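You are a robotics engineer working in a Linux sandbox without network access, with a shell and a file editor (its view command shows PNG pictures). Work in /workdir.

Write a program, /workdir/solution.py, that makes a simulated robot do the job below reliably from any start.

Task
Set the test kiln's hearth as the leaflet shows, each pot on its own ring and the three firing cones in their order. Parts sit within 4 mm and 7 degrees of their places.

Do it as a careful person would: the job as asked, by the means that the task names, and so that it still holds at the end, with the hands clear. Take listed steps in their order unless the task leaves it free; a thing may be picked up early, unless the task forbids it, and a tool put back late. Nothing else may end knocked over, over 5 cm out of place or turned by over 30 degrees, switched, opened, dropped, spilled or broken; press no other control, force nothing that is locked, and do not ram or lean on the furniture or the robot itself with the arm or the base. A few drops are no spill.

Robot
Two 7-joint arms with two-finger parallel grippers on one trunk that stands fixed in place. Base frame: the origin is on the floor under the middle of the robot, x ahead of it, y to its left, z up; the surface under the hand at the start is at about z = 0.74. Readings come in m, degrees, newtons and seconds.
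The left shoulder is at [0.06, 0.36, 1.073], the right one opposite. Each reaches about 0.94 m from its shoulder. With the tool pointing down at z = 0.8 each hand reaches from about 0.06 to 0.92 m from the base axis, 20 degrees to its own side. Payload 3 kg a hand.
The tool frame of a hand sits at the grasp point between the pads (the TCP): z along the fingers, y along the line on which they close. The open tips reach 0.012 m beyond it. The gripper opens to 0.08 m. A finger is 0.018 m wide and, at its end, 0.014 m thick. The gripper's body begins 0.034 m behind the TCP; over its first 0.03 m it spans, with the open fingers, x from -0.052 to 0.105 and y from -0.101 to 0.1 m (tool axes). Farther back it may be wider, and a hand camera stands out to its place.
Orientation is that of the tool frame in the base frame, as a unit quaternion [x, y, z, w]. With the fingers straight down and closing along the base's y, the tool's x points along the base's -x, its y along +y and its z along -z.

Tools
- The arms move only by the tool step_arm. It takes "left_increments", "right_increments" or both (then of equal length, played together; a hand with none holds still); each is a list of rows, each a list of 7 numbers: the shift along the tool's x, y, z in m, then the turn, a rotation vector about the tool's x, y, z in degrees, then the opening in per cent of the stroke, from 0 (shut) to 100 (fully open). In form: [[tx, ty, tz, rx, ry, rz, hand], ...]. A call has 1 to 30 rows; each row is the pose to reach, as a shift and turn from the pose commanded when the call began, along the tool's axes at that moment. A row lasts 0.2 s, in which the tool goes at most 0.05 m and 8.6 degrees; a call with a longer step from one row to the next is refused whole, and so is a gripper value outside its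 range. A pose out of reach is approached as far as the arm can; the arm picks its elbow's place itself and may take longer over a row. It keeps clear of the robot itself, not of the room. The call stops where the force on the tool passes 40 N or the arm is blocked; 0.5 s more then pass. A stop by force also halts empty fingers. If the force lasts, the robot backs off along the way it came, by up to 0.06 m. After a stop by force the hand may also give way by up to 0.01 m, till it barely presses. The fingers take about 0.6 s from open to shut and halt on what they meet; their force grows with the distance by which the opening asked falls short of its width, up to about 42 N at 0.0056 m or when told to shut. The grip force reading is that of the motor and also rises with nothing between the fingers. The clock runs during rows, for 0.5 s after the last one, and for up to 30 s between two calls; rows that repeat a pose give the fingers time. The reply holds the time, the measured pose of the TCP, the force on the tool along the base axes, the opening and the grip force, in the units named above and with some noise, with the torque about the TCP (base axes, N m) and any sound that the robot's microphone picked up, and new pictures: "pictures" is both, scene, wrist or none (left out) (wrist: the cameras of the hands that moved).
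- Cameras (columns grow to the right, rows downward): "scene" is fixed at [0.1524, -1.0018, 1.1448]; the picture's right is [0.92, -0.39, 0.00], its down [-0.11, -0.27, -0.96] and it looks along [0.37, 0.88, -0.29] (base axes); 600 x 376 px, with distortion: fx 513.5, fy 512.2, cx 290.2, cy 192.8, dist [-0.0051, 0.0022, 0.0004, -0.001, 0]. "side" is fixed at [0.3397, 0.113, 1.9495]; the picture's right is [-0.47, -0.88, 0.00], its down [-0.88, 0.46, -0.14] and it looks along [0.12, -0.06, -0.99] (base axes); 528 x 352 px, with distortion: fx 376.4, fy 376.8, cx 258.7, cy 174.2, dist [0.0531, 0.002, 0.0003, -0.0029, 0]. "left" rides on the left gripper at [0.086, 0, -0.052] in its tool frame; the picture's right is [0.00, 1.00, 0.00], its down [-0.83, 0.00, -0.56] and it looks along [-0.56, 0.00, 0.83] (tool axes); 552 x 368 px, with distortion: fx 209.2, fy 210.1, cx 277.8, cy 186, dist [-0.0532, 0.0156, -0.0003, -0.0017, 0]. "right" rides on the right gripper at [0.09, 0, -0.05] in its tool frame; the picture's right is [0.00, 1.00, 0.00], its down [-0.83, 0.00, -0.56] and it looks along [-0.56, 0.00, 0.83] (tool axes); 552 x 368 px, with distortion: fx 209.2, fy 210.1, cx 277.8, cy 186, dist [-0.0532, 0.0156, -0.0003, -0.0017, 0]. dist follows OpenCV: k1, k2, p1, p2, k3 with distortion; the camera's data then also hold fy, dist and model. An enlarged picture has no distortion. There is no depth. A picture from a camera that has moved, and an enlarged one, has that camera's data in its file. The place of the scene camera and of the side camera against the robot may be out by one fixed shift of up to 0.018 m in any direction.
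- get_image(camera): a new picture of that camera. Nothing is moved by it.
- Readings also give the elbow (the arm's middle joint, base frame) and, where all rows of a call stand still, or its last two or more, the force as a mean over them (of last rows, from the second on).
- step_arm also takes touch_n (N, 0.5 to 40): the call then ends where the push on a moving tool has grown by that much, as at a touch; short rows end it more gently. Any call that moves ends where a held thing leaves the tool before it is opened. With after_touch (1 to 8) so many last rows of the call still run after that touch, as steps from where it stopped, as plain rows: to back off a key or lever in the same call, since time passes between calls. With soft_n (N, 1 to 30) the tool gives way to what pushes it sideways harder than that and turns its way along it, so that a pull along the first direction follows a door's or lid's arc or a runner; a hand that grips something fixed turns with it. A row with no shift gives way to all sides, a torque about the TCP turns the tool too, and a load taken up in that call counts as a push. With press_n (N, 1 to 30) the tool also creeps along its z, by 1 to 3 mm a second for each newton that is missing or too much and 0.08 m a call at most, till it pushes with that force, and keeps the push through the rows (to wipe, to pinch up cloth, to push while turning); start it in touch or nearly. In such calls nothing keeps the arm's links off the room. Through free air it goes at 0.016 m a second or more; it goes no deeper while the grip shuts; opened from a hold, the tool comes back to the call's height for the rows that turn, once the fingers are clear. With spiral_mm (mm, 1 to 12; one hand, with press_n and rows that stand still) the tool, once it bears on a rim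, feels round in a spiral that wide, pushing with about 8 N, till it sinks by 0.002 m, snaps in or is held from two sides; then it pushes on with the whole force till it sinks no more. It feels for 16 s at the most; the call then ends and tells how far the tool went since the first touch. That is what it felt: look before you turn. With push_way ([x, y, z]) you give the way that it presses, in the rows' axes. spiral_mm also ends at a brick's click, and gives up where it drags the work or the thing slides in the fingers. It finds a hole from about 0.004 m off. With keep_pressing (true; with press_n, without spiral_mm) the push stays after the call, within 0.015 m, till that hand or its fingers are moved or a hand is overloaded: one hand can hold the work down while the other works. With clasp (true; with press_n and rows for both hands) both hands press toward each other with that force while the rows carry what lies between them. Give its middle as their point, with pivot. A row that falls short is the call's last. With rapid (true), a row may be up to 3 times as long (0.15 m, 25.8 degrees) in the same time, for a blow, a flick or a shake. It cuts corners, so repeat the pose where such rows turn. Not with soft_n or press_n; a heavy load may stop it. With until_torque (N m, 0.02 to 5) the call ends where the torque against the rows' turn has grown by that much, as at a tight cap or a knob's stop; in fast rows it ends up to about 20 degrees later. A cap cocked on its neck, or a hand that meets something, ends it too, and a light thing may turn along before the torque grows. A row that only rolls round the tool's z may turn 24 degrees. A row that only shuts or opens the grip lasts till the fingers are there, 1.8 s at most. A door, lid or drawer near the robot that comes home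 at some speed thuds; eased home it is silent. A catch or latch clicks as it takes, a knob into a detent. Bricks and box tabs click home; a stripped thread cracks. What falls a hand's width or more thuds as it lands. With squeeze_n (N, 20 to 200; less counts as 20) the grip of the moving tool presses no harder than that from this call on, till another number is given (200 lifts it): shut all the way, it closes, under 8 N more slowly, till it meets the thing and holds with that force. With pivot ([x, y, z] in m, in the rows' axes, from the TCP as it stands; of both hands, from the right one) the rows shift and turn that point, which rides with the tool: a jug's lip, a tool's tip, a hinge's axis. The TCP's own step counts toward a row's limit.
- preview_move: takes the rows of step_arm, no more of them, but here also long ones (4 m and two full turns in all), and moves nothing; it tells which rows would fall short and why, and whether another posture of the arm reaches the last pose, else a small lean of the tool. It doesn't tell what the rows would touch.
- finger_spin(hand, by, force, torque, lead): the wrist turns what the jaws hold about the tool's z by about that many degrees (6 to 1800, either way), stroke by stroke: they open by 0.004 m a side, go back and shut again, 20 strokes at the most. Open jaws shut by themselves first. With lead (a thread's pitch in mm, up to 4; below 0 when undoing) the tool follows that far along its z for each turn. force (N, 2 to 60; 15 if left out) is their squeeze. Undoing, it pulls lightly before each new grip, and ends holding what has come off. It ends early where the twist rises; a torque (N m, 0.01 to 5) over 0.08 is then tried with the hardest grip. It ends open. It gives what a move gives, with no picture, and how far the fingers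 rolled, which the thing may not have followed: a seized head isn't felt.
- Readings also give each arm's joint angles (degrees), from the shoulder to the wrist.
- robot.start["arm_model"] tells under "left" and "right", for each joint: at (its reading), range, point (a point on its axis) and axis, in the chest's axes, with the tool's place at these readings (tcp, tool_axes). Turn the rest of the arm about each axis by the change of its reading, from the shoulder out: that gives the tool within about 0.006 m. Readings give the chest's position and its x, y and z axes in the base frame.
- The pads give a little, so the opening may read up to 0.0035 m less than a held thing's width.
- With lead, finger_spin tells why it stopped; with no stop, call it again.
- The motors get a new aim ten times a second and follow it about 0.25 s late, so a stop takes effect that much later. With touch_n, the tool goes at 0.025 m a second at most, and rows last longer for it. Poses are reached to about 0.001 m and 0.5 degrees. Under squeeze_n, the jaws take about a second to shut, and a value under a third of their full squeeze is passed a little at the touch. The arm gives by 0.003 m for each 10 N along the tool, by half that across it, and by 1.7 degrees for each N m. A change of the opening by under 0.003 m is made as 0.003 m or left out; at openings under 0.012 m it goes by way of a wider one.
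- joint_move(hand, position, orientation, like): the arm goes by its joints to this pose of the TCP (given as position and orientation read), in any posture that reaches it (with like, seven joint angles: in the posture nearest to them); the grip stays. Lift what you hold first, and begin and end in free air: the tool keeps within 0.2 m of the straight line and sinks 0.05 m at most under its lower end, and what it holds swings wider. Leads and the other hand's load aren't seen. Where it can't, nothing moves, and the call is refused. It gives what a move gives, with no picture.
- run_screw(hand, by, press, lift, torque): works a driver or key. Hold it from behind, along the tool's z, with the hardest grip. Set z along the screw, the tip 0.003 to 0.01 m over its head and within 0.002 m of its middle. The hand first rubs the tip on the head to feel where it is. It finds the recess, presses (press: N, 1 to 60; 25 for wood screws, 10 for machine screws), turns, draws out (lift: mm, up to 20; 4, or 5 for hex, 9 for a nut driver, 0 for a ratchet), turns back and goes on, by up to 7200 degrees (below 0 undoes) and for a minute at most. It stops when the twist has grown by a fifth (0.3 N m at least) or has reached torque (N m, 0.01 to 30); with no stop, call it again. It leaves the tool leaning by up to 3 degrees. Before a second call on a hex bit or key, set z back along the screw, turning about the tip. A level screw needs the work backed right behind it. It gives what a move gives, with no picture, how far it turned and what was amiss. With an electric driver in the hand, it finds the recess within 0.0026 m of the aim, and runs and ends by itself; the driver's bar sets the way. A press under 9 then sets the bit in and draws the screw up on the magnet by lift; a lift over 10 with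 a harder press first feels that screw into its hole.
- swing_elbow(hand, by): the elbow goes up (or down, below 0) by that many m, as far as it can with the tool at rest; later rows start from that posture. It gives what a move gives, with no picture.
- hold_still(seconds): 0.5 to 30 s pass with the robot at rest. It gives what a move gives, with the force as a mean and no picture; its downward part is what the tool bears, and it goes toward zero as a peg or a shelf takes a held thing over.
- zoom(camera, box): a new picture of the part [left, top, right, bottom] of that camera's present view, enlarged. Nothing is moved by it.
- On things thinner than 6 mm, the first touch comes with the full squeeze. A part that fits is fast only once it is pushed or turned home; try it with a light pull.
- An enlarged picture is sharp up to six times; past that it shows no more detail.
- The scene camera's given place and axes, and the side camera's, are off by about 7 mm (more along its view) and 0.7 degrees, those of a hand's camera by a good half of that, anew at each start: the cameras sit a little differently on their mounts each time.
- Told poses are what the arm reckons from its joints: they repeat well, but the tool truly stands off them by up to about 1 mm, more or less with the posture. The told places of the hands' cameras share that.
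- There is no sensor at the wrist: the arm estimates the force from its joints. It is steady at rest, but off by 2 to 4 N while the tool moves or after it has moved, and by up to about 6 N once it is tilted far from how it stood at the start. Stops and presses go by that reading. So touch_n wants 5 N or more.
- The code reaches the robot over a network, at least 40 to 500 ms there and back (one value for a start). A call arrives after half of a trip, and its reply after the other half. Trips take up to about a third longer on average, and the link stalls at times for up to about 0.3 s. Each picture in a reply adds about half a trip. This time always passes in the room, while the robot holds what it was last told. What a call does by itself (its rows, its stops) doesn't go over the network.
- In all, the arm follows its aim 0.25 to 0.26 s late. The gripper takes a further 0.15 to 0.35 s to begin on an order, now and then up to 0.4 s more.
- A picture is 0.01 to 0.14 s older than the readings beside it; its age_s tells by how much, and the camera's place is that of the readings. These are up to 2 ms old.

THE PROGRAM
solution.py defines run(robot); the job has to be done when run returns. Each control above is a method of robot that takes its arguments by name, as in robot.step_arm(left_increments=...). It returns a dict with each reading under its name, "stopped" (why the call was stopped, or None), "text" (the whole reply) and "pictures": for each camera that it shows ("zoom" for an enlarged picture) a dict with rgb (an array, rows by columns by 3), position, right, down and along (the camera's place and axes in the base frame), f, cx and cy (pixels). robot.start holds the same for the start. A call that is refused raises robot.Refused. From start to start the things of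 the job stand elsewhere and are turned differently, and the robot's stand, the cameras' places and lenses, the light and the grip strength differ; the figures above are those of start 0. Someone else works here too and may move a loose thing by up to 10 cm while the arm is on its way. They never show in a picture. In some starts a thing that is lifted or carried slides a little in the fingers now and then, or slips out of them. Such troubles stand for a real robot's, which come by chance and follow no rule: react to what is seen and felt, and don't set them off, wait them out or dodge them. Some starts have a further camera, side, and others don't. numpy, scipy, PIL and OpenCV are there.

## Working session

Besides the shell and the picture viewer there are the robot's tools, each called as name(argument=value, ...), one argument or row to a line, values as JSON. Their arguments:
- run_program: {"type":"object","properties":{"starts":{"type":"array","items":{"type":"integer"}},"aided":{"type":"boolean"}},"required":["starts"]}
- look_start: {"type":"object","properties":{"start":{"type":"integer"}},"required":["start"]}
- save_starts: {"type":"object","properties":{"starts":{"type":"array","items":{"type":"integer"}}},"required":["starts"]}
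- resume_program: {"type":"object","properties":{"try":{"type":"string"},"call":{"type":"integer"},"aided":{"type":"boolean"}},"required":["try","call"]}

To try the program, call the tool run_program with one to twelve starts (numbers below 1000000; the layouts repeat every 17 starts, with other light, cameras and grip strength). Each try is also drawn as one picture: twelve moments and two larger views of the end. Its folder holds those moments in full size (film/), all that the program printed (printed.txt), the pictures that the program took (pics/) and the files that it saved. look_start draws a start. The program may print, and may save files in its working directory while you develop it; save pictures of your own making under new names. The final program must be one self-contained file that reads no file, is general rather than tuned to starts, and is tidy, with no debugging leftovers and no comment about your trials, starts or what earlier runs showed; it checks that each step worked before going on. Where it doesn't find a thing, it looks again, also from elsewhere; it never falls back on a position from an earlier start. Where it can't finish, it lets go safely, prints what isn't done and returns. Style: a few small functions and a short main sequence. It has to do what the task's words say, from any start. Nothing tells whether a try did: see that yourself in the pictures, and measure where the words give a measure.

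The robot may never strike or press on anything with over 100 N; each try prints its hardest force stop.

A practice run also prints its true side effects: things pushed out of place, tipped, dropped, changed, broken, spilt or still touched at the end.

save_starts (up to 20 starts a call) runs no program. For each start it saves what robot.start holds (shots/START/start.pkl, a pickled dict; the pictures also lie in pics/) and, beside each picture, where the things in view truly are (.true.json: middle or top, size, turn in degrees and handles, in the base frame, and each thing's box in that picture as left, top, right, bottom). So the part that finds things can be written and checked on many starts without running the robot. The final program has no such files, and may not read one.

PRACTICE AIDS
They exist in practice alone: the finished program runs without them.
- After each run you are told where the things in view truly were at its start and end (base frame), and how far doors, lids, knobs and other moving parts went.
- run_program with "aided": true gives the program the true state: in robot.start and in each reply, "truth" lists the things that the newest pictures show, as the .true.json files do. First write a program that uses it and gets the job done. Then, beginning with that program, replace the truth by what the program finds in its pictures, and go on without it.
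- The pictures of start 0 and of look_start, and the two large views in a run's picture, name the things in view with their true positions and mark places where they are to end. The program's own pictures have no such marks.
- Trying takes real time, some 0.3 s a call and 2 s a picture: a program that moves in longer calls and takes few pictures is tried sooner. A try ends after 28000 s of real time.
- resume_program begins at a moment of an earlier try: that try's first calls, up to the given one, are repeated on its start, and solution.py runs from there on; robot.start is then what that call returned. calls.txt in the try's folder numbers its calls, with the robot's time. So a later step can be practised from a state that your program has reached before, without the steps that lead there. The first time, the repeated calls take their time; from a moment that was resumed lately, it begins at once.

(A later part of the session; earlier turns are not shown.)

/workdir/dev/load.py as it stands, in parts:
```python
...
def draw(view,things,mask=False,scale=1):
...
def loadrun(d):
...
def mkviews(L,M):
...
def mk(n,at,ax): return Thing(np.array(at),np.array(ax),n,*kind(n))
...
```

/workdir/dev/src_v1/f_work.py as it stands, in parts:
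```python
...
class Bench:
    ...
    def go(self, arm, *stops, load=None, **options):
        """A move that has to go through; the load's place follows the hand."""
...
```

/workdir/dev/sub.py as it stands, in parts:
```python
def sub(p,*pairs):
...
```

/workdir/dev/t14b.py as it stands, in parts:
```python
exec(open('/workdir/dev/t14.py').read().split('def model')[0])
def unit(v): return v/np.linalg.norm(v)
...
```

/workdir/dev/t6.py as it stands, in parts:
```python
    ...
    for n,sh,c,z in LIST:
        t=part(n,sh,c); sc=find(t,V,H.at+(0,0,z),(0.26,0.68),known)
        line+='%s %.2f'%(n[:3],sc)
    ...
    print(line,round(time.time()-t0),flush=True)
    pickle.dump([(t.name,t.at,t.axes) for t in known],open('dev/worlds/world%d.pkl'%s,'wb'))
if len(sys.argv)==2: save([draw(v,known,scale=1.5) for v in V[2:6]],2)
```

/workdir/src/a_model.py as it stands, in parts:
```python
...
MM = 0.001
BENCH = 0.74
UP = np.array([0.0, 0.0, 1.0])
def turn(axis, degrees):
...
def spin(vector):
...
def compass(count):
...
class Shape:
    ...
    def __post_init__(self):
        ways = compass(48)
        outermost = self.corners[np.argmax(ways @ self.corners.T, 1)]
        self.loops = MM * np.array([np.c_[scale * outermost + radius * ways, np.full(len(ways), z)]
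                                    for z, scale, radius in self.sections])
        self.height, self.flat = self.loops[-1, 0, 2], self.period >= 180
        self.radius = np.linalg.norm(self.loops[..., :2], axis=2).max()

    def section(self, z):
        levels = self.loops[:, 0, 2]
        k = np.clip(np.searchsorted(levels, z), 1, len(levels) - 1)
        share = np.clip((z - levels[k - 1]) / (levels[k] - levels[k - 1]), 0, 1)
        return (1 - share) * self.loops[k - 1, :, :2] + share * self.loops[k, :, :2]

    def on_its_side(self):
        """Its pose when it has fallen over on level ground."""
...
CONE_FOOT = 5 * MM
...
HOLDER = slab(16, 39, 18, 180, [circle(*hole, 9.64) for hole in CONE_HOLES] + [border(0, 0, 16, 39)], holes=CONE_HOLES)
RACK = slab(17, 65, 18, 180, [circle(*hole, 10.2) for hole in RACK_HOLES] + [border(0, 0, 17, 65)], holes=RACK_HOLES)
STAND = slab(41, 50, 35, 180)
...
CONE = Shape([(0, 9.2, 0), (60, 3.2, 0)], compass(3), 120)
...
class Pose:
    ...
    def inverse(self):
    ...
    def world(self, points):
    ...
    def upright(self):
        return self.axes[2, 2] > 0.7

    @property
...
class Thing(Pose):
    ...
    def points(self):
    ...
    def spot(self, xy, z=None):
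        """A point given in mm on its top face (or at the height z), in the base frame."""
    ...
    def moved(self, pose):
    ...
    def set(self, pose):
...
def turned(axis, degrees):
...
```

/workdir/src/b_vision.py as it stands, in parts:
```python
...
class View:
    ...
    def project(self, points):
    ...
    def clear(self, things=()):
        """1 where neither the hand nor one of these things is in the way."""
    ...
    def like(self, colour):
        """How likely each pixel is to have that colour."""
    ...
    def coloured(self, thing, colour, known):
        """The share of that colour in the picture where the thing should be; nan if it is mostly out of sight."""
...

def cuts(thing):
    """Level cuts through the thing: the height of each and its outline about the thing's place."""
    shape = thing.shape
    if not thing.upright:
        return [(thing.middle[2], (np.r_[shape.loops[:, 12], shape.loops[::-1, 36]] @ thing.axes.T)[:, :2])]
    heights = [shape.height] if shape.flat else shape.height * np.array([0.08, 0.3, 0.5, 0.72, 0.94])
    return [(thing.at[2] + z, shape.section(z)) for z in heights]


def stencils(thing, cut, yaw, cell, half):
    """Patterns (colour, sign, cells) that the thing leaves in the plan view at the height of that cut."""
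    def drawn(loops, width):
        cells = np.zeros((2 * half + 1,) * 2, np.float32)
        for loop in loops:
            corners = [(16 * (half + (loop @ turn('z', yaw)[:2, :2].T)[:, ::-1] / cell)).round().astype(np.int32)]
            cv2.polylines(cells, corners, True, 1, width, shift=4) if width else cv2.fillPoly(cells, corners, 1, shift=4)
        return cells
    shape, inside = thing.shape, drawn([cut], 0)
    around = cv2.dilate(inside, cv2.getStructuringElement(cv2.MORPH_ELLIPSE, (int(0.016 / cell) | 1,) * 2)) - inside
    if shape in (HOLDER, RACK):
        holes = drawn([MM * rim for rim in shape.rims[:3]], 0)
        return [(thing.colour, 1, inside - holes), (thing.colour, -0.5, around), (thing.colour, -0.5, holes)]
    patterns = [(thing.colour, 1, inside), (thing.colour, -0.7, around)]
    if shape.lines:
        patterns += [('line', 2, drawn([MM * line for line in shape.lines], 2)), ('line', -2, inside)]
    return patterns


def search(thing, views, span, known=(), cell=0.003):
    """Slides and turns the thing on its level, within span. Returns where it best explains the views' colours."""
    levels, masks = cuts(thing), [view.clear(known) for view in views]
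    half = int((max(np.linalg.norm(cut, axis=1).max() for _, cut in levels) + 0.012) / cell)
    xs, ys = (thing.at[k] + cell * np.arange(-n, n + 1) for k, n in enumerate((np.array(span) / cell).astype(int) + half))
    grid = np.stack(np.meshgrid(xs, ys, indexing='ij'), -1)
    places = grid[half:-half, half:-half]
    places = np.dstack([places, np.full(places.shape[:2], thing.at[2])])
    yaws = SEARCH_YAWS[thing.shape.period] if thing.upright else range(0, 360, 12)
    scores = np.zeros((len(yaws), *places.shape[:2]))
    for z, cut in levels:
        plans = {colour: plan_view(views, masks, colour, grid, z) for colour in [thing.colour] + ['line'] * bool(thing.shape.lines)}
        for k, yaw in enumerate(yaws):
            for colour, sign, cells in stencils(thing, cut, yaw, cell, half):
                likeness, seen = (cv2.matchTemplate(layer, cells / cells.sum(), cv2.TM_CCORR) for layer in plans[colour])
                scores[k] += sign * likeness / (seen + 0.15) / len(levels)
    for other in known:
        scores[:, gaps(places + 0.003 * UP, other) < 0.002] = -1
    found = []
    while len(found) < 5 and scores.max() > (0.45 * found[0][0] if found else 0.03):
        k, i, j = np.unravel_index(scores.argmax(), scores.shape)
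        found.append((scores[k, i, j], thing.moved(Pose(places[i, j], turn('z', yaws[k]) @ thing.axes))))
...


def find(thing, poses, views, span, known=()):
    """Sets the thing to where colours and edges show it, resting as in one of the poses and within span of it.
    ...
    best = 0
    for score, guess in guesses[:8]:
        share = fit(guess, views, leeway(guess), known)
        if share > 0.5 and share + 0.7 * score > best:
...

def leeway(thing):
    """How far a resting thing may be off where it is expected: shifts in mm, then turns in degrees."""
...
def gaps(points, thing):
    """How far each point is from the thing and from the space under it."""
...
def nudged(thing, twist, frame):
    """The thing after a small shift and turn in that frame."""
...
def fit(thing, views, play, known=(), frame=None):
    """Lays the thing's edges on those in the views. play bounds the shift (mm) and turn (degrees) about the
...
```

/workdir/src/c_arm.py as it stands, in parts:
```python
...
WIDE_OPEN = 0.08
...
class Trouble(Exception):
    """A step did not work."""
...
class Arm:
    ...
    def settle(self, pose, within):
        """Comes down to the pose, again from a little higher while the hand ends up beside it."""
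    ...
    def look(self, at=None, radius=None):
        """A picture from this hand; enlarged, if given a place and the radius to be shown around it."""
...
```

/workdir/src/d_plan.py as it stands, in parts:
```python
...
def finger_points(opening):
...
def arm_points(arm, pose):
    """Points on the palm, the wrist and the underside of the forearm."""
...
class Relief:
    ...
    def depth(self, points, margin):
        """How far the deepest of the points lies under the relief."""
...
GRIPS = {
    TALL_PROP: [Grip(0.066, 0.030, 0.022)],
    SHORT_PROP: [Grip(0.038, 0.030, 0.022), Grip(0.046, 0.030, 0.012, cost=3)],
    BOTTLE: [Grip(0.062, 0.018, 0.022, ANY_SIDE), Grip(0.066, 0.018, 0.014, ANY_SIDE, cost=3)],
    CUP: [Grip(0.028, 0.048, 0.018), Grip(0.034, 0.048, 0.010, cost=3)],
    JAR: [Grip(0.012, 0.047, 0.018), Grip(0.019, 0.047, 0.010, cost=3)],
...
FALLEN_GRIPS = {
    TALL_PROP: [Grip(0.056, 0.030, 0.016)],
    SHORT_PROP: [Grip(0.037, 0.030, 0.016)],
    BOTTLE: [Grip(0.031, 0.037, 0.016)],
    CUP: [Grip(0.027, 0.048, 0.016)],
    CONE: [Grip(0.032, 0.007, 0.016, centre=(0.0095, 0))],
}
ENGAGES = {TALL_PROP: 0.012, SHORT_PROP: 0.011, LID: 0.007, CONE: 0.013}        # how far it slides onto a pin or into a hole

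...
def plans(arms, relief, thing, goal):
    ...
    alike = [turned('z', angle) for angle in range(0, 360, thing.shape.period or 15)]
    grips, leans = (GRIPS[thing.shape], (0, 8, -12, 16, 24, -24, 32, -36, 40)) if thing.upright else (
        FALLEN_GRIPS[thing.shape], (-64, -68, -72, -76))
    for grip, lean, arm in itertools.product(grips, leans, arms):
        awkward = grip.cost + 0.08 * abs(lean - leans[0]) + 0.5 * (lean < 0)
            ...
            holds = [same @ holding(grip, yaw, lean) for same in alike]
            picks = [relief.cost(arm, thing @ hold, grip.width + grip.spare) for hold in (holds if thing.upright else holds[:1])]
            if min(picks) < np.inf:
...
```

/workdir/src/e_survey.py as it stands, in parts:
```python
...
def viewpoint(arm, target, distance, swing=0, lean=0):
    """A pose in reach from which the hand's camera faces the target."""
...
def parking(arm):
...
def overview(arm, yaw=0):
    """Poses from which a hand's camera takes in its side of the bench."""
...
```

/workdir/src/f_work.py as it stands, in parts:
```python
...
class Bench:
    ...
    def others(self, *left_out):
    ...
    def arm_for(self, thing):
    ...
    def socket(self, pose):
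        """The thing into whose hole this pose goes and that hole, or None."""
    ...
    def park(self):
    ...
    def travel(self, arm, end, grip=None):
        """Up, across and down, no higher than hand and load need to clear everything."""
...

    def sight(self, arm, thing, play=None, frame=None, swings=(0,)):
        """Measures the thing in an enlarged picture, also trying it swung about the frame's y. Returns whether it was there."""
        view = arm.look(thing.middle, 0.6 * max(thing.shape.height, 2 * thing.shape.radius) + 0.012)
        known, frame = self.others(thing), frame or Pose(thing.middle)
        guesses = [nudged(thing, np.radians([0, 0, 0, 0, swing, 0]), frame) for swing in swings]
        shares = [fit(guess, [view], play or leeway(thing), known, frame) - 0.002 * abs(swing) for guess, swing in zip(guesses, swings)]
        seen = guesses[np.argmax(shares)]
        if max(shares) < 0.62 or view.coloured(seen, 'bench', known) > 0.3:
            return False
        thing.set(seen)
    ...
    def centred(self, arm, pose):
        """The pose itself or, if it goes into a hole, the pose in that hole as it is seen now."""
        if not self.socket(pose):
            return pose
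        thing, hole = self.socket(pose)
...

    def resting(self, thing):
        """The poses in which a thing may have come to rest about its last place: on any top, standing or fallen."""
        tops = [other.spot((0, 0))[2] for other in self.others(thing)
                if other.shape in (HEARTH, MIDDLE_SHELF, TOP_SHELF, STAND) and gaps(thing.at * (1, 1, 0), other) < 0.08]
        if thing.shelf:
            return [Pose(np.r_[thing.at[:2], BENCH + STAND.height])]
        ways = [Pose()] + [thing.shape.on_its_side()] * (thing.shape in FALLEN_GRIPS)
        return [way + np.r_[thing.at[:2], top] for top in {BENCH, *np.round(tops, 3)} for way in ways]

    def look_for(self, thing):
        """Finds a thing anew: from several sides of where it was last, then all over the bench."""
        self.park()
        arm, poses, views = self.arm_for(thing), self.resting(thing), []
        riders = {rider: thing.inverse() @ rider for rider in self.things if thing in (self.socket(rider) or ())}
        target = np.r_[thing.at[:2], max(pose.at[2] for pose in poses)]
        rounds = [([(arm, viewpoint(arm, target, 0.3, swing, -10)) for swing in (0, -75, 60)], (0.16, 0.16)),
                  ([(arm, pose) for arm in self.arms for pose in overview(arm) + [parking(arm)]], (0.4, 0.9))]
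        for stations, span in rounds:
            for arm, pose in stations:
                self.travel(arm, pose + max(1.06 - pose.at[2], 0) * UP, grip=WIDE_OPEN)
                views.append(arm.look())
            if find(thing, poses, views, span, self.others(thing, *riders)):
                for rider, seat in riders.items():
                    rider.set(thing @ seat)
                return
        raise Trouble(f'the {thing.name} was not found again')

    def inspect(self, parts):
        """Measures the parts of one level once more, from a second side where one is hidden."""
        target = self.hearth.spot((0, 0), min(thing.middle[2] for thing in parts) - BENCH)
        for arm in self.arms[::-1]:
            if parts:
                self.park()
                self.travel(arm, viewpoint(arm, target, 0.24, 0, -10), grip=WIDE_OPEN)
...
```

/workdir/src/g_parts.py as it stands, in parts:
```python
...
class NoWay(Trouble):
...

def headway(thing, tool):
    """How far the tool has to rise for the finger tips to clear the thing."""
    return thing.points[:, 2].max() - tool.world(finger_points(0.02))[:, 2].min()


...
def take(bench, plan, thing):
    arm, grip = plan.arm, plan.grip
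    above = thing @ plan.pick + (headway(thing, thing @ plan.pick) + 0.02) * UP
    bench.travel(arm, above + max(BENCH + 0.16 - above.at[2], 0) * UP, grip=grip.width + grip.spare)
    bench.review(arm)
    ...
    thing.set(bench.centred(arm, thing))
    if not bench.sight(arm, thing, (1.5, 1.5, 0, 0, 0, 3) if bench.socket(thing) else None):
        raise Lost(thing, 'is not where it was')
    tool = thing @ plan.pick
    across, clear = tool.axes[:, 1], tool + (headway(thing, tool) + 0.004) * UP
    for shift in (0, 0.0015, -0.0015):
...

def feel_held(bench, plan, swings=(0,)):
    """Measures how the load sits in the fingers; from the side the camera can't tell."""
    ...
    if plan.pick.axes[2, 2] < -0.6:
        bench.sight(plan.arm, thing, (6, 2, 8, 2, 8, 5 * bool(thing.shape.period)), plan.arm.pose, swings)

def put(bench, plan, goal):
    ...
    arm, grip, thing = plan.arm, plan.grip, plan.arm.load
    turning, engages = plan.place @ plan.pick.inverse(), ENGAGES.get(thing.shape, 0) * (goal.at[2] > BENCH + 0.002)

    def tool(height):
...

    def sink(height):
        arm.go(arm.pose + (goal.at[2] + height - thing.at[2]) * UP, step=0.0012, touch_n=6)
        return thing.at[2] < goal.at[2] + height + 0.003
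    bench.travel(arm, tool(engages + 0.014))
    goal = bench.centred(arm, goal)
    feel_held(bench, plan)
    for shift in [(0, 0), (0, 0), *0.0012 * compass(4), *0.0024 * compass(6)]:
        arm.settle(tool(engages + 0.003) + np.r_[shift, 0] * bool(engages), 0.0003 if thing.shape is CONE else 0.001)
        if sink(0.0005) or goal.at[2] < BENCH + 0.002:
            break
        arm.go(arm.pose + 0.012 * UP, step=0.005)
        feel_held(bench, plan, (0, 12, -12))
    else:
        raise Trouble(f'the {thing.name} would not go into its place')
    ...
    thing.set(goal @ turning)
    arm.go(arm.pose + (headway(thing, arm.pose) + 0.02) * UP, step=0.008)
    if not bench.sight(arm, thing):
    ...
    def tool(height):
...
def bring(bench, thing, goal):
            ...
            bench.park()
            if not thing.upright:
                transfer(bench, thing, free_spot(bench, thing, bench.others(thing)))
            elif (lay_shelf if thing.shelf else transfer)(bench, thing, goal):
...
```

resume_program(
  try="018_start12",
  call=386,
)

```text
start 12: the program ran to its end; ended at 1083 s after 176 calls; force stops 0; side effects: none; picture: runs/020_start12/film.png
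truly, at the start (base frame, m): tall kiln prop middle [0.461, 0.078, 0.793], turned -109.0 degrees; tall kiln prop middle [0.563, 0.213, 0.793], turned 91.0 degrees; tall kiln prop middle [0.57, 0.316, 0.793], turned 74.0 degrees; green bud bottle middle [0.871, -0.068, 0.778], turned -101.0 degrees; black bud bottle middle [0.796, -0.441, 0.778], turned -118.0 degrees; blue bud bottle middle [0.577, -0.186, 0.778], turned -74.0 degrees; three-ring kiln shelf middle [0.795, 0.221, 0.779], turned -90.0 degrees; short kiln prop middle [0.55, 0.428, 0.779], turned 180.0 degrees; short kiln prop middle [0.504, 0.333, 0.779], turned 70.0 degrees; short kiln prop middle [0.491, 0.273, 0.779], turned 20.0 degrees; white sake cup middle [0.584, -0.376, 0.763], turned 88.0 degrees; red sake cup middle [0.499, -0.234, 0.763], turned 72.0 degrees; yellow sake cup middle [0.578, -0.265, 0.763], turned -90.0 degrees; top kiln shelf middle [0.709, -0.253, 0.779], turned -89.0 degrees; brown salt jar middle [0.683, -0.472, 0.759], turned 7.0 degrees; salt jar lid middle [0.505, -0.365, 0.753], turned 152.0 degrees
truly, at the end (base frame, m): tall kiln prop middle [0.745, -0.078, 0.833], turned -139.0 degrees; tall kiln prop middle [0.746, 0.077, 0.833], turned 91.0 degrees; tall kiln prop middle [0.624, 0.0, 0.833], turned 44.0 degrees; green bud bottle middle [0.641, 0.064, 0.818], turned -180.0 degrees; black bud bottle middle [0.731, 0.0, 0.818], turned -89.0 degrees; blue bud bottle middle [0.641, -0.063, 0.818], turned 180.0 degrees; three-ring kiln shelf middle [0.685, 0.0, 0.872], turned -90.0 degrees; short kiln prop middle [0.625, 0.0, 0.915], turned 135.0 degrees; short kiln prop middle [0.746, 0.078, 0.915], turned 70.0 degrees; short kiln prop middle [0.745, -0.078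, 0.915], turned -25.0 degrees; white sake cup middle [0.642, 0.065, 0.899], turned 88.0 degrees; red sake cup middle [0.731, 0.001, 0.899], turned 102.0 degrees; yellow sake cup middle [0.64, -0.064, 0.899], turned 15.0 degrees; top kiln shelf middle [0.686, 0.0, 0.94], turned -90.0 degrees; brown salt jar middle [0.663, 0.051, 0.963], turned 52.0 degrees; salt jar lid middle [0.663, 0.051, 0.988], turned -177.0 degrees
```

```bash
cd /workdir; d=$(ls -d runs/*_start12 | tail -1); echo $d; cat $d/printed.txt; grep -E "take|RIG|holder|settle" $d/trace.txt | sed 's/share//; s/tilt.*//' | cut -c1-170
```

```text
runs/020_start12
5 take right cost 2.6 tips 27 pick [  9. -13.  36.] place 30.0
17   fit cone holder   0.99 moved [-1.8, 0.9, 0.0] 
22   settle 4 [-0.3, 0.1, -0.1]
24 RIG [0.0, 0.0] lat [0.1, -0.1] z 7.8  seen z 8.6 inhand [-6.8, 0.5, 1.1] [-0.3 -9.6 -1.9]
27   fit cone holder   0.97 moved [0.4, 0.0, 0.0] 
32   settle 4 [0.1, 0.4, -0.1]
34 RIG [-0.0, 0.0] lat [0.3, 0.6] z 8.0  seen z 8.1 inhand [0.0, 0.2, -0.1] [0.4 1.4 0.4]
37   fit cone holder   0.98 moved [-0.4, 0.0, 0.0] 
40   settle 2 [-0.2, 0.1, -0.0]
42 RIG [1.0, 0.0] lat [0.9, 0.2] z 8.2  seen z 9.2 inhand [-5.2, -0.2, 0.4] [ 0.1 -8.6 -0.6]
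45   fit cone holder   0.98 moved [0.7, 0.0, 0.0] 
47   settle 1 [0.1, -0.3, -0.6]
49 RIG [0.7, 0.7] lat [0.8, 0.4] z 13.2 stop seen z 13.1 inhand [0.2, -0.1, 0.0] [0.2 1.1 0.2]
52   fit cone holder   0.99 moved [-0.4, -0.0, 0.0] 
55   settle 2 [-0.3, 0.1, -0.1]
57 RIG [0.0, 1.0] lat [-0.4, 1.1] z 7.8  seen z 8.7 inhand [-5.5, 0.5, 0.4] [-0.1 -7.4 -0.4]
60   fit cone holder   0.96 moved [0.2, -0.1, 0.0] 
65   settle 4 [-0.2, -0.0, -0.0]
67 RIG [-0.7, 0.7] lat [-0.9, 1.1] z 7.4  seen z 8.6 inhand [-6.4, -0.5, 0.2] [ 0.  -7.8 -0.1]
70   fit cone holder   0.96 moved [0.0, 0.3, 0.0] 
75   settle 4 [-0.1, 0.0, 0.6]
77 RIG [-1.0, 0.0] lat [-1.3, 0.2] z 7.6  seen z 8.5 inhand [-5.9, -0.1, 0.3] [-0.4 -8.6 -0.8]
80   fit cone holder   0.98 moved [0.2, 0.0, 0.0] 
85   settle 4 [0.4, 0.6, 0.2]
87 RIG [-0.7, -0.7] lat [-0.6, -0.6] z 7.7  seen z 8.1 inhand [-5.9, -0.0, 0.7] [-0.  -7.7 -0.5]
90   fit cone holder   0.97 moved [-0.2, -0.2, 0.0] 
93   settle 2 [0.3, -0.1, -0.1]
95 RIG [-0.0, -1.0] lat [0.5, -1.1] z 8.3  seen z 8.3 inhand [-4.6, 0.4, 0.9] [-0.3 -2.2 -0.7]
98   fit cone holder   0.96 moved [0.0, -0.1, 0.0] 
100   settle 1 [0.1, -0.2, -0.7]
102 RIG [0.7, -0.7] lat [0.7, -0.8] z 8.0  seen z 9.5 inhand [-4.3, 0.2, -0.5] [ 0.1 -0.5  0. ]
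105   fit cone holder   0.93 moved [-0.5, 0.1, 0.0] 
109   settle 3 [-0.1, -0.2, 0.2]
111 RIG [2.0, 0.0] lat [2.2, -0.5] z 12.4 stop seen z 12.5 inhand [0.2, 0.1, -0.2] [-0.1 -0.  -0.2]
114   fit cone holder   0.99 moved [0.1, 0.2, 0.0] 
116   settle 1 [-0.2, 0.0, -0.9]
118 RIG [1.4, 1.4] lat [1.3, 1.8] z 8.7  seen z 9.6 inhand [-3.9, 0.1, 0.2] [-0.3 -7.  -1. ]
121   fit cone holder   0.97 moved [0.4, -0.1, 0.0] 
124   settle 2 [0.0, 0.2, -0.1]
126 RIG [0.0, 2.0] lat [0.3, 2.3] z 12.4 stop seen z 12.3 inhand [0.3, -0.0, 0.0] [0.2 1.3 0.1]
129   fit cone holder   0.99 moved [-0.1, -0.0, 0.0] 
131   settle 1 [0.0, -0.2, -0.2]
133 RIG [-1.4, 1.4] lat [-2.0, 1.7] z 8.2  seen z 8.4 inhand [-3.1, -0.1, 0.6] [-0.3 -1.1 -1. ]
136   fit cone holder   0.97 moved [-0.0, 0.1, 0.0] 
139   settle 2 [0.2, -0.0, 0.3]
141 RIG [-2.0, 0.0] lat [-2.3, -0.5] z 8.0  seen z 7.9 inhand [-3.8, 0.0, 1.1] [-0.4 -2.5 -1.6]
144   fit cone holder   0.99 moved [0.1, 0.2, 0.0] 
149   settle 4 [-0.1, 0.1, -0.1]
151 RIG [-1.4, -1.4] lat [-2.0, -1.3] z 7.7  seen z 8.1 inhand [-7.4, -0.0, 1.6] [ -0.4 -10.8  -1.6]
154   fit cone holder   0.96 moved [0.3, -0.1, 0.0] 
156   settle 1 [-0.1, 0.1, -0.0]
158 RIG [-0.0, -2.0] lat [-0.3, -2.2] z 7.8  seen z 7.6 inhand [-0.6, 0.4, 0.3] [0.2 0.6 1.1]
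161   fit cone holder   0.98 moved [-0.6, -0.1, 0.0] 
165   settle 3 [0.0, 0.1, -0.3]
167 RIG [1.4, -1.4] lat [1.8, -1.2] z 12.6 stop seen z 12.7 inhand [0.1, -0.2, -0.1] [-0.1  0.8 -0.5]
170   fit cone holder   0.99 moved [0.1, -0.1, 0.0] 
172   settle 1 [0.2, -0.1, 0.0]
```

```bash
cd /workdir; cat > dev/t16.py <<'EOF'
from load import *
ims=[]
for run in ('018_start12','018_start15'):
    D=loadrun('/workdir/runs/'+run); l=[l for l in D['log'] if l['call']==405][0]; v=mkviews([l],D['mounts'])[0]
    t0=mk('pink cone',*l['fits'][0]['before']); pink=v.like('pink')*v.clear(); rng=np.random.default_rng(0)
    from scipy.optimize import minimize
    def pose(x): return t0.moved(Pose(t0.at+x[:3]*MM,spin(np.radians([x[3],x[4],0]))@turn('z',x[5])))
    def cost(x):
        m=np.zeros(pink.shape,np.uint8); cv2.fillConvexPoly(m,(16*cv2.convexHull(v.project(pose(x).points).astype(np.float32))).astype(np.int32),255,cv2.LINE_AA,4); m=m/255
        return ((1-m)*pink).sum()+0.3*(m*(1-pink)).sum()+8*(x[0]**2+x[1]**2)
    R=sorted((minimize(cost,np.r_[0,0,6,rng.uniform(-40,40,2),rng.uniform(0,120)],method='Powell',options=dict(maxfev=1500,direc=np.diag([2,2,2,8,8,15.]))) for _ in range(12)),key=lambda r:r.fun)
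    for r in R[:3]: print(run,round(r.fun),np.round(r.x,1))
    print('tool y',l['pose'][1][:,1])
    ims.append(draw(v,[pose(R[0].x)],scale=1.5))
cv2.imwrite('/tmp/m.png',np.hstack(ims)[...,::-1])
EOF
cd dev; python3 t16.py
```

```text
018_start12 620 [  0.7   1.    5.2   2.3 -35.8  -2.1]
018_start12 622 [  0.5   0.4   5.2   1.7 -35.7  -2.8]
018_start12 637 [ -0.8   0.5   7.2   3.5 -35.8  -1.7]
tool y [-0.4896  0.8716  0.0223]
018_start15 545 [ 0.4  0.4  6.4 20.7 10.8 12. ]
018_start15 548 [ 0.8  0.8  5.1 20.2 10.6 16.3]
018_start15 563 [ 0.9 -0.6  8.  21.2 10.2 16.4]
tool y [-0.9999 -0.0066 -0.0075]
```

View /tmp/m.png

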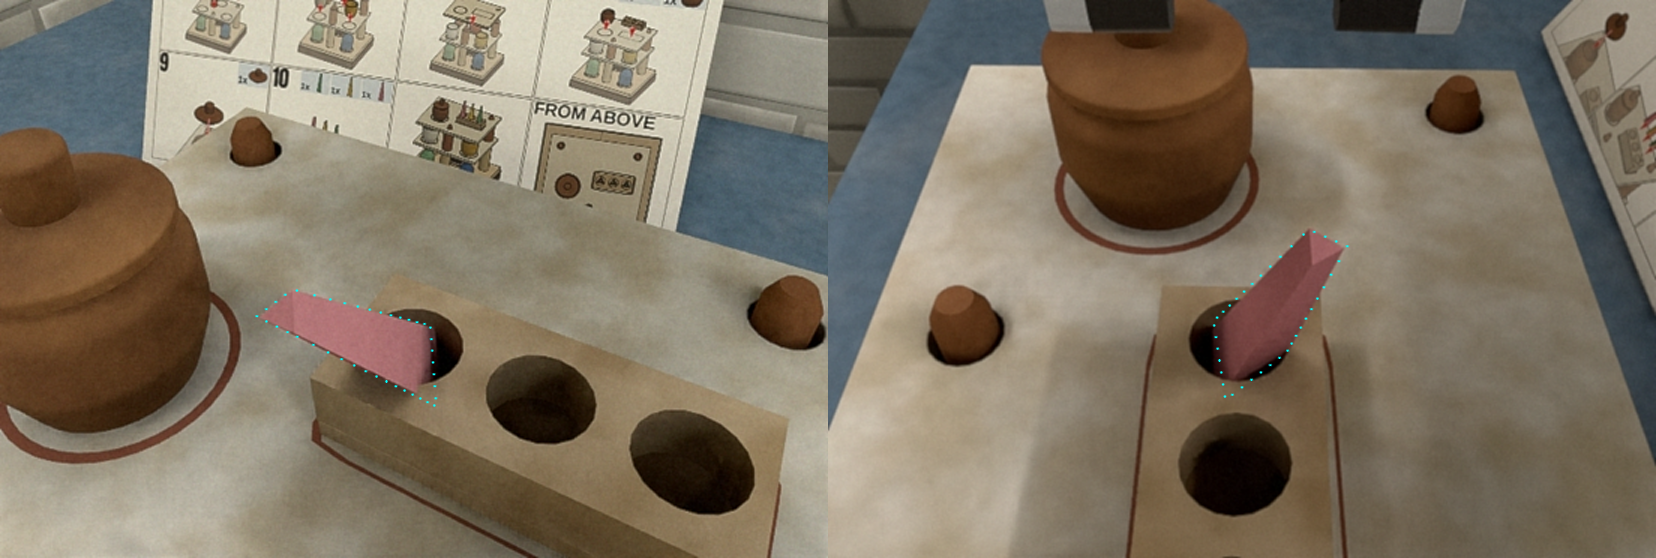

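```bash
cd /workdir; python3 - <<'EOF'
import sys; sys.path.insert(0,'/workdir/dev')
from sub import sub
sub('src/a_model.py',
('''        self.radius = np.linalg.norm(self.loops[..., :2], axis=2).max()

    def section(self, z):
        levels = self.loops[:, 0, 2]
        k = np.clip(np.searchsorted(levels, z), 1, len(levels) - 1)
        share = np.clip((z - levels[k - 1]) / (levels[k] - levels[k - 1]), 0, 1)
        return (1 - share) * self.loops[k - 1, :, :2] + share * self.loops[k, :, :2]
''','''        self.radius = np.linalg.norm(self.loops[..., :2], axis=2).max()
'''),
('''        return self.axes[2, 2] > 0.7
''','''        return self.axes[2, 2] > 0.97

    @property
    def fallen(self):
        return self.axes[2, 2] < 0.6
'''))
s=open('src/b_vision.py').read()
a=s.index('def cuts('); b=s.index('def stencils(')
s=s[:a]+'''def cuts(thing):
    """Level cuts through the thing: the height of each and its outline about the thing's place."""
    loops = thing.shape.loops
    ends = thing.world(np.concatenate([loops[:-1], loops[1:]], 1).reshape(-1, 3))
    starts = thing.world(np.concatenate([loops[1:], np.roll(loops[1:], 1, 1)], 1).reshape(-1, 3))
    low, high = np.sort([starts[:, 2], ends[:, 2]], 0)
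    shares = [0.999] if thing.shape.flat else [0.3, 0.55] if thing.fallen else [0.08, 0.3, 0.5, 0.72, 0.94]
    for z in low.min() + (high.max() - low.min()) * np.array(shares):
        a, b = (points[(low < z) & (z <= high)] for points in (starts, ends))
        crossings = a + (b - a) * ((z - a[:, 2]) / (b - a)[:, 2])[:, None]
        yield z, cv2.convexHull((crossings - thing.at)[:, :2].astype(np.float32))[:, 0]


'''+s[b:]
open('src/b_vision.py','w').write(s)
sub('src/b_vision.py',
('''    levels, masks = cuts(thing), [view.clear(known) for view in views]
''','''    levels, foot = list(cuts(thing)), thing.points[:, 2].min()
    masks = [view.clear([other for other in known if other.points[:, 2].max() > foot + 0.002]) for view in views]
'''),
('share = fit(guess, views, leeway(guess), known)','share = fit(guess, views, leeway(guess) if guess.upright else (5, 5, 2, 7, 7, 12), known)'))
sub('src/d_plan.py',
('''    grips, leans = (GRIPS[thing.shape], (0, 8, -12, 16, 24, -24, 32, -36, 40)) if thing.upright else (
        FALLEN_GRIPS[thing.shape], (-64, -68, -72, -76))
''','''    grips, leans = (FALLEN_GRIPS[thing.shape], SIDE_LEANS) if thing.fallen else (GRIPS[thing.shape], LEANS)
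'''),
('(holds if thing.upright else holds[:1])','(holds[:1] if thing.fallen else holds)'),
('''ENGAGES = {''','''LEANS, SIDE_LEANS = (0, 8, -12, 16, 24, -24, 32, -36, 40), (-64, -68, -72, -76)
ENGAGES = {'''))
s=open('src/f_work.py').read()
a=s.index('    def resting('); b=s.index('    def inspect(')
s=s[:a]+'''    def resting(self, thing):
        """The poses in which a thing may have come to rest about its last place: on any top or in a hole, upright or not."""
        near = [other for other in self.others(thing) if other.shape.flat and gaps(thing.at * (1, 1, 0), other) < 0.06]
        if thing.shelf:
            return [Pose(np.r_[thing.at[:2], BENCH + STAND.height])]
        ways = [Pose()] + [thing.shape.on_its_side()] * (thing.shape in FALLEN_GRIPS)
        poses = [way + top * UP for top in {BENCH} | {round(other.spot((0, 0))[2], 3) for other in near} for way in ways]
        if thing.shape is CONE:
            poses += [way + (other.at[2] + CONE_FOOT) * UP for other in near if other.shape.holes
                      for way in (Pose(), turned('y', -24) + 0.004 * UP, turned('y', -36) + 0.005 * UP)]
        return [pose + thing.at * (1, 1, 0) for pose in poses]

    def look_for(self, thing):
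        """Finds a thing anew: from several sides of where it was last, then all over the bench."""
        self.park()
        arm, poses, views = self.arm_for(thing), self.resting(thing), []
        riders = {rider: thing.inverse() @ rider for rider in self.things if thing in (self.socket(rider) or ())}
        known = [other for other in self.others(thing, *riders) if not (thing.shape is CONE and other.shape in (RACK, HOLDER))]
        target = np.r_[thing.at[:2], max(pose.at[2] for pose in poses)]
        rounds = [([(arm, viewpoint(arm, target, 0.24, swing, -10)) for swing in (0, 70, -75, -130)], (0.13, 0.13)),
                  ([(arm, pose) for arm in self.arms for pose in overview(arm) + [parking(arm)]], (0.4, 0.9))]
        for stations, span in rounds:
            relief = self.relief()
            for arm, pose in stations:
                self.travel(arm, pose + max(relief.depth(arm_points(arm, pose), 0.016) + 0.06, 0) * UP, grip=WIDE_OPEN)
                views.append(arm.look())
            if find(thing, poses, views, span, known):
                for rider, seat in riders.items():
                    rider.set(thing @ seat)
                return
        raise Trouble(f'the {thing.name} was not found again')

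'''+s[b:]
open('src/f_work.py','w').write(s)
sub('src/f_work.py',("        if not self.socket(pose):\n","        if not (pose.upright and self.socket(pose)):\n"))
sub('src/g_parts.py',
('''def headway(thing, tool):
    """How far the tool has to rise for the finger tips to clear the thing."""
    return thing.points[:, 2].max() - tool.world(finger_points(0.02))[:, 2].min()
''','''def over(thing, tool, gap):
    """The tool drawn back along the thing, or up off a fallen one, till the finger tips are that far clear of it."""
    way = UP if thing.fallen else thing.axes[:, 2]
    return tool + ((thing.points @ way).max() - (tool.world(finger_points(0.02)) @ way).min() + gap) * way
'''),
("    above = thing @ plan.pick + (headway(thing, thing @ plan.pick) + 0.02) * UP\n","    above = over(thing, thing @ plan.pick, 0.02)\n"),
("tool + (headway(thing, tool) + 0.004) * UP","over(thing, tool, 0.004)"),
("arm.pose + (headway(thing, arm.pose) + 0.02) * UP","over(thing, arm.pose, 0.02)"),
("(1.5, 1.5, 0, 0, 0, 3) if bench.socket(thing) else None","(1.5, 1.5, 0, 0, 0, 3) if thing.upright and bench.socket(thing) else None"),
('''
    def sink(height):
        arm.go(arm.pose + (goal.at[2] + height - thing.at[2]) * UP, step=0.0012, touch_n=6)
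        return thing.at[2] < goal.at[2] + height + 0.003
''',''''''),
('''        arm.settle(tool(engages + 0.003) + np.r_[shift, 0] * bool(engages), 0.0003 if thing.shape is CONE else 0.001)
        if sink(0.0005) or goal.at[2] < BENCH + 0.002:
''','''        arm.settle(tool(engages + 0.003) + np.r_[shift, 0] * bool(engages), 0.0005 if thing.shape is CONE else 0.001)
        arm.go(arm.pose + (goal.at[2] - thing.at[2] + (-0.003 if topples else 0.0005)) * UP, step=0.0012, touch_n=6)
        if thing.at[2] < goal.at[2] + 0.004 or on_bench:
'''),
('''    turning, engages = plan.place @ plan.pick.inverse(), ENGAGES.get(thing.shape, 0) * (goal.at[2] > BENCH + 0.002)
''','''    turning, on_bench = plan.place @ plan.pick.inverse(), goal.at[2] < BENCH + 0.002
    engages = 0 if on_bench else ENGAGES.get(thing.shape, 0)
    topples = thing.shape is CONE or on_bench      # it is let go only once it bears; a shelf would tip under that push
'''),
("        feel_held(bench, plan, (0, 12, -12))\n","        feel_held(bench, plan)\n"),
("def feel_held(bench, plan, swings=(0,)):","def feel_held(bench, plan):"),
(", plan.arm.pose, swings)",", plan.arm.pose)"),
("        arm.go(arm.pose + 0.012 * UP, step=0.005)\n","        arm.go(arm.pose + 0.014 * UP, step=0.005)\n"),
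("[(0, 0), (0, 0), *0.0012 * compass(4), *0.0024 * compass(6)]","[(0, 0), (0, 0), *0.0018 * compass(4), *0.003 * compass(6)]"),
("            if not thing.upright:\n                transfer","            if thing.fallen:\n                transfer"))
sub('src/f_work.py',
('''    def sight(self, arm, thing, play=None, frame=None, swings=(0,)):
        """Measures the thing in an enlarged picture, also trying it swung about the frame's y. Returns whether it was there."""
        view = arm.look(thing.middle, 0.6 * max(thing.shape.height, 2 * thing.shape.radius) + 0.012)
        known, frame = self.others(thing), frame or Pose(thing.middle)
        guesses = [nudged(thing, np.radians([0, 0, 0, 0, swing, 0]), frame) for swing in swings]
        shares = [fit(guess, [view], play or leeway(thing), known, frame) - 0.002 * abs(swing) for guess, swing in zip(guesses, swings)]
        seen = guesses[np.argmax(shares)]
        if max(shares) < 0.62 or view.coloured(seen, 'bench', known) > 0.3:
''','''    def sight(self, arm, thing, play=None, frame=None):
        """Measures the thing in an enlarged picture. Returns whether it was there."""
        view = arm.look(thing.middle, 0.6 * max(thing.shape.height, 2 * thing.shape.radius) + 0.012)
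        seen, known = thing.moved(thing), self.others(thing)
        if fit(seen, [view], play or leeway(thing), known, frame) < 0.62 or view.coloured(seen, 'bench', known) > 0.3:
'''))
sub('dev/t6.py',("sc=find(t,V,H.at+(0,0,z),(0.26,0.68),known)","sc=find(t,[Pose(H.at+(0,0,z))],V,(0.27,0.68),known)"),
("    pickle.dump([(t.name,t.at,t.axes) for t in known],open('dev/worlds/world%d.pkl'%s,'wb'))\n",""))
EOF
sh dev/mk.sh; OMP_NUM_THREADS=1 python3 dev/t6.py 0 1 2 3 4 5 6 7 8 > /tmp/a.txt & OMP_NUM_THREADS=1 python3 dev/t6.py 9 10 11 12 13 14 15 16 > /tmp/b.txt; wait; cat /tmp/a.txt /tmp/b.txt
```

```text
1501 solution.py
0 thr 2.08 top 1.83 yel 1.35 red 1.32 whi 1.20 gre 1.22 blu 1.22 bla 1.29 sho 1.31 sho 1.27 sho 1.25 jar 1.21 tal 1.33 tal 1.30 tal 1.15 lid 1.19 rac 1.23 hol 1.23  22
1 thr 2.04 top 1.75 yel 1.33 red 1.26 whi 1.20 gre 1.34 blu 1.15 bla 1.22 sho 1.31 sho 1.28 sho 1.22 jar 1.09 tal 1.35 tal 1.31 tal 1.29 lid 1.20 rac 1.17 hol 1.22  23
2 thr 1.93 top 1.76 yel 1.30 red 1.32 whi 1.28 gre 1.24 blu 1.15 bla 1.23 sho 1.31 sho 1.31 sho 1.28 jar 1.11 tal 1.33 tal 1.32 tal 1.30 lid 1.21 rac 1.21 hol 1.21  23
3 thr 1.98 top 1.64 yel 1.34 red 1.33 whi 1.27 gre 1.34 blu 1.25 bla 1.24 sho 1.31 sho 1.31 sho 1.22 jar 1.16 tal 1.34 tal 1.31 tal 1.31 lid 1.15 rac 1.13 hol 1.16  25
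4 thr 1.99 top 1.81 yel 1.28 red 1.33 whi 1.24 gre 1.25 blu 1.24 bla 1.29 sho 1.31 sho 1.30 sho 1.29 jar 1.11 tal 1.32 tal 1.31 tal 1.28 lid 1.18 rac 1.19 hol 1.23  19
5 thr 1.99 top 1.82 yel 1.32 red 1.33 whi 1.23 gre 1.31 blu 1.16 bla 1.33 sho 1.34 sho 1.30 sho 1.28 jar 1.16 tal 1.31 tal 1.30 tal 1.29 lid 1.22 rac 1.19 hol 1.24  18
6 thr 1.94 top 1.77 yel 1.36 red 1.30 whi 1.30 gre 1.26 blu 1.28 bla 1.27 sho 1.31 sho 1.31 sho 1.30 jar 1.10 tal 1.32 tal 1.31 tal 1.29 lid 1.22 rac 1.12 hol 1.22  19
7 thr 1.96 top 1.76 yel 1.37 red 1.33 whi 1.32 gre 1.30 blu 1.28 bla 1.22 sho 1.30 sho 1.25 sho 1.18 jar 1.10 tal 1.36 tal 1.34 tal 1.28 lid 1.14 rac 1.17 hol 1.24  21
8 thr 1.93 top 1.69 yel 1.29[!! 2.3,0] red 1.29 whi 1.19 gre 1.31 blu 1.22 bla 1.18[!! 2.4,-2] sho 1.27 sho 1.26 sho 1.19 jar 1.12 tal 1.35 tal 1.31 tal 1.29 lid 1.17 rac 1.18 hol 1.20  23
9 thr 1.87 top 1.79 yel 1.29 red 1.32 whi 1.23 gre 1.21 blu 1.25 bla 1.34 sho 1.21 sho 1.20 sho 1.13 jar 1.06 tal 1.28 tal 1.26 tal 1.27 lid 1.18 rac 1.23 hol 1.20  22
10 thr 2.02 top 1.87 yel 1.33 red 1.34 whi 1.25 gre 1.31 blu 1.28 bla 1.32 sho 1.33 sho 1.33 sho 1.29 jar 1.21 tal 1.36 tal 1.34 tal 1.28 lid 1.19 rac 1.20 hol 1.23  23
11 thr 1.85 top 1.81 yel 1.34 red 1.30 whi 1.30 gre 1.22 blu 1.19 bla 1.32 sho 1.27 sho 1.31 sho 1.27 jar 1.12 tal 1.35 tal 1.33 tal 1.26 lid 1.21 rac 1.15 hol 1.21  23
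12 thr 1.92 top 1.86 yel 1.31 red 1.34 whi 1.32 gre 1.24 blu 1.30 bla 1.16 sho 1.30 sho 1.29 sho 1.29 jar 1.14 tal 1.31 tal 1.30 tal 1.29 lid 1.21 rac 1.17 hol 1.18  25
13 thr 1.85 top 1.81 yel 1.21 red 1.17 whi 1.28 gre 1.21 blu 1.17 bla 1.22 sho 1.30 sho 1.30 sho 1.27 jar 1.06 tal 1.35 tal 1.31 tal 1.29 lid 1.11 rac 1.22 hol 1.24  20
14 thr 1.93 top 1.78 yel 1.36 red 1.32 whi 1.29[!! 2.4,0] gre 1.31 blu 1.23 bla 1.35 sho 1.33 sho 1.32 sho 1.27 jar 1.19 tal 1.34 tal 1.32 tal 1.25 lid 1.18 rac 1.22 hol 1.23  19
15 thr 1.88 top 1.63 yel 1.25 red 1.26 whi 1.27 gre 1.29 blu 1.27 bla 1.25 sho 1.27 sho 1.26 sho 1.23 jar 1.08 tal 1.35 tal 1.22 tal 1.17 lid 1.24 rac 1.19 hol 1.06  19
16 thr 1.96 top 1.82 yel 1.35 red 1.33 whi 1.24 gre 1.36 blu 1.17 bla 1.30 sho 1.27 sho 1.23 sho 1.10 jar 1.10 tal 1.31 tal 1.30 tal 1.32 lid 1.23 rac 1.23 hol 1.25  21
```

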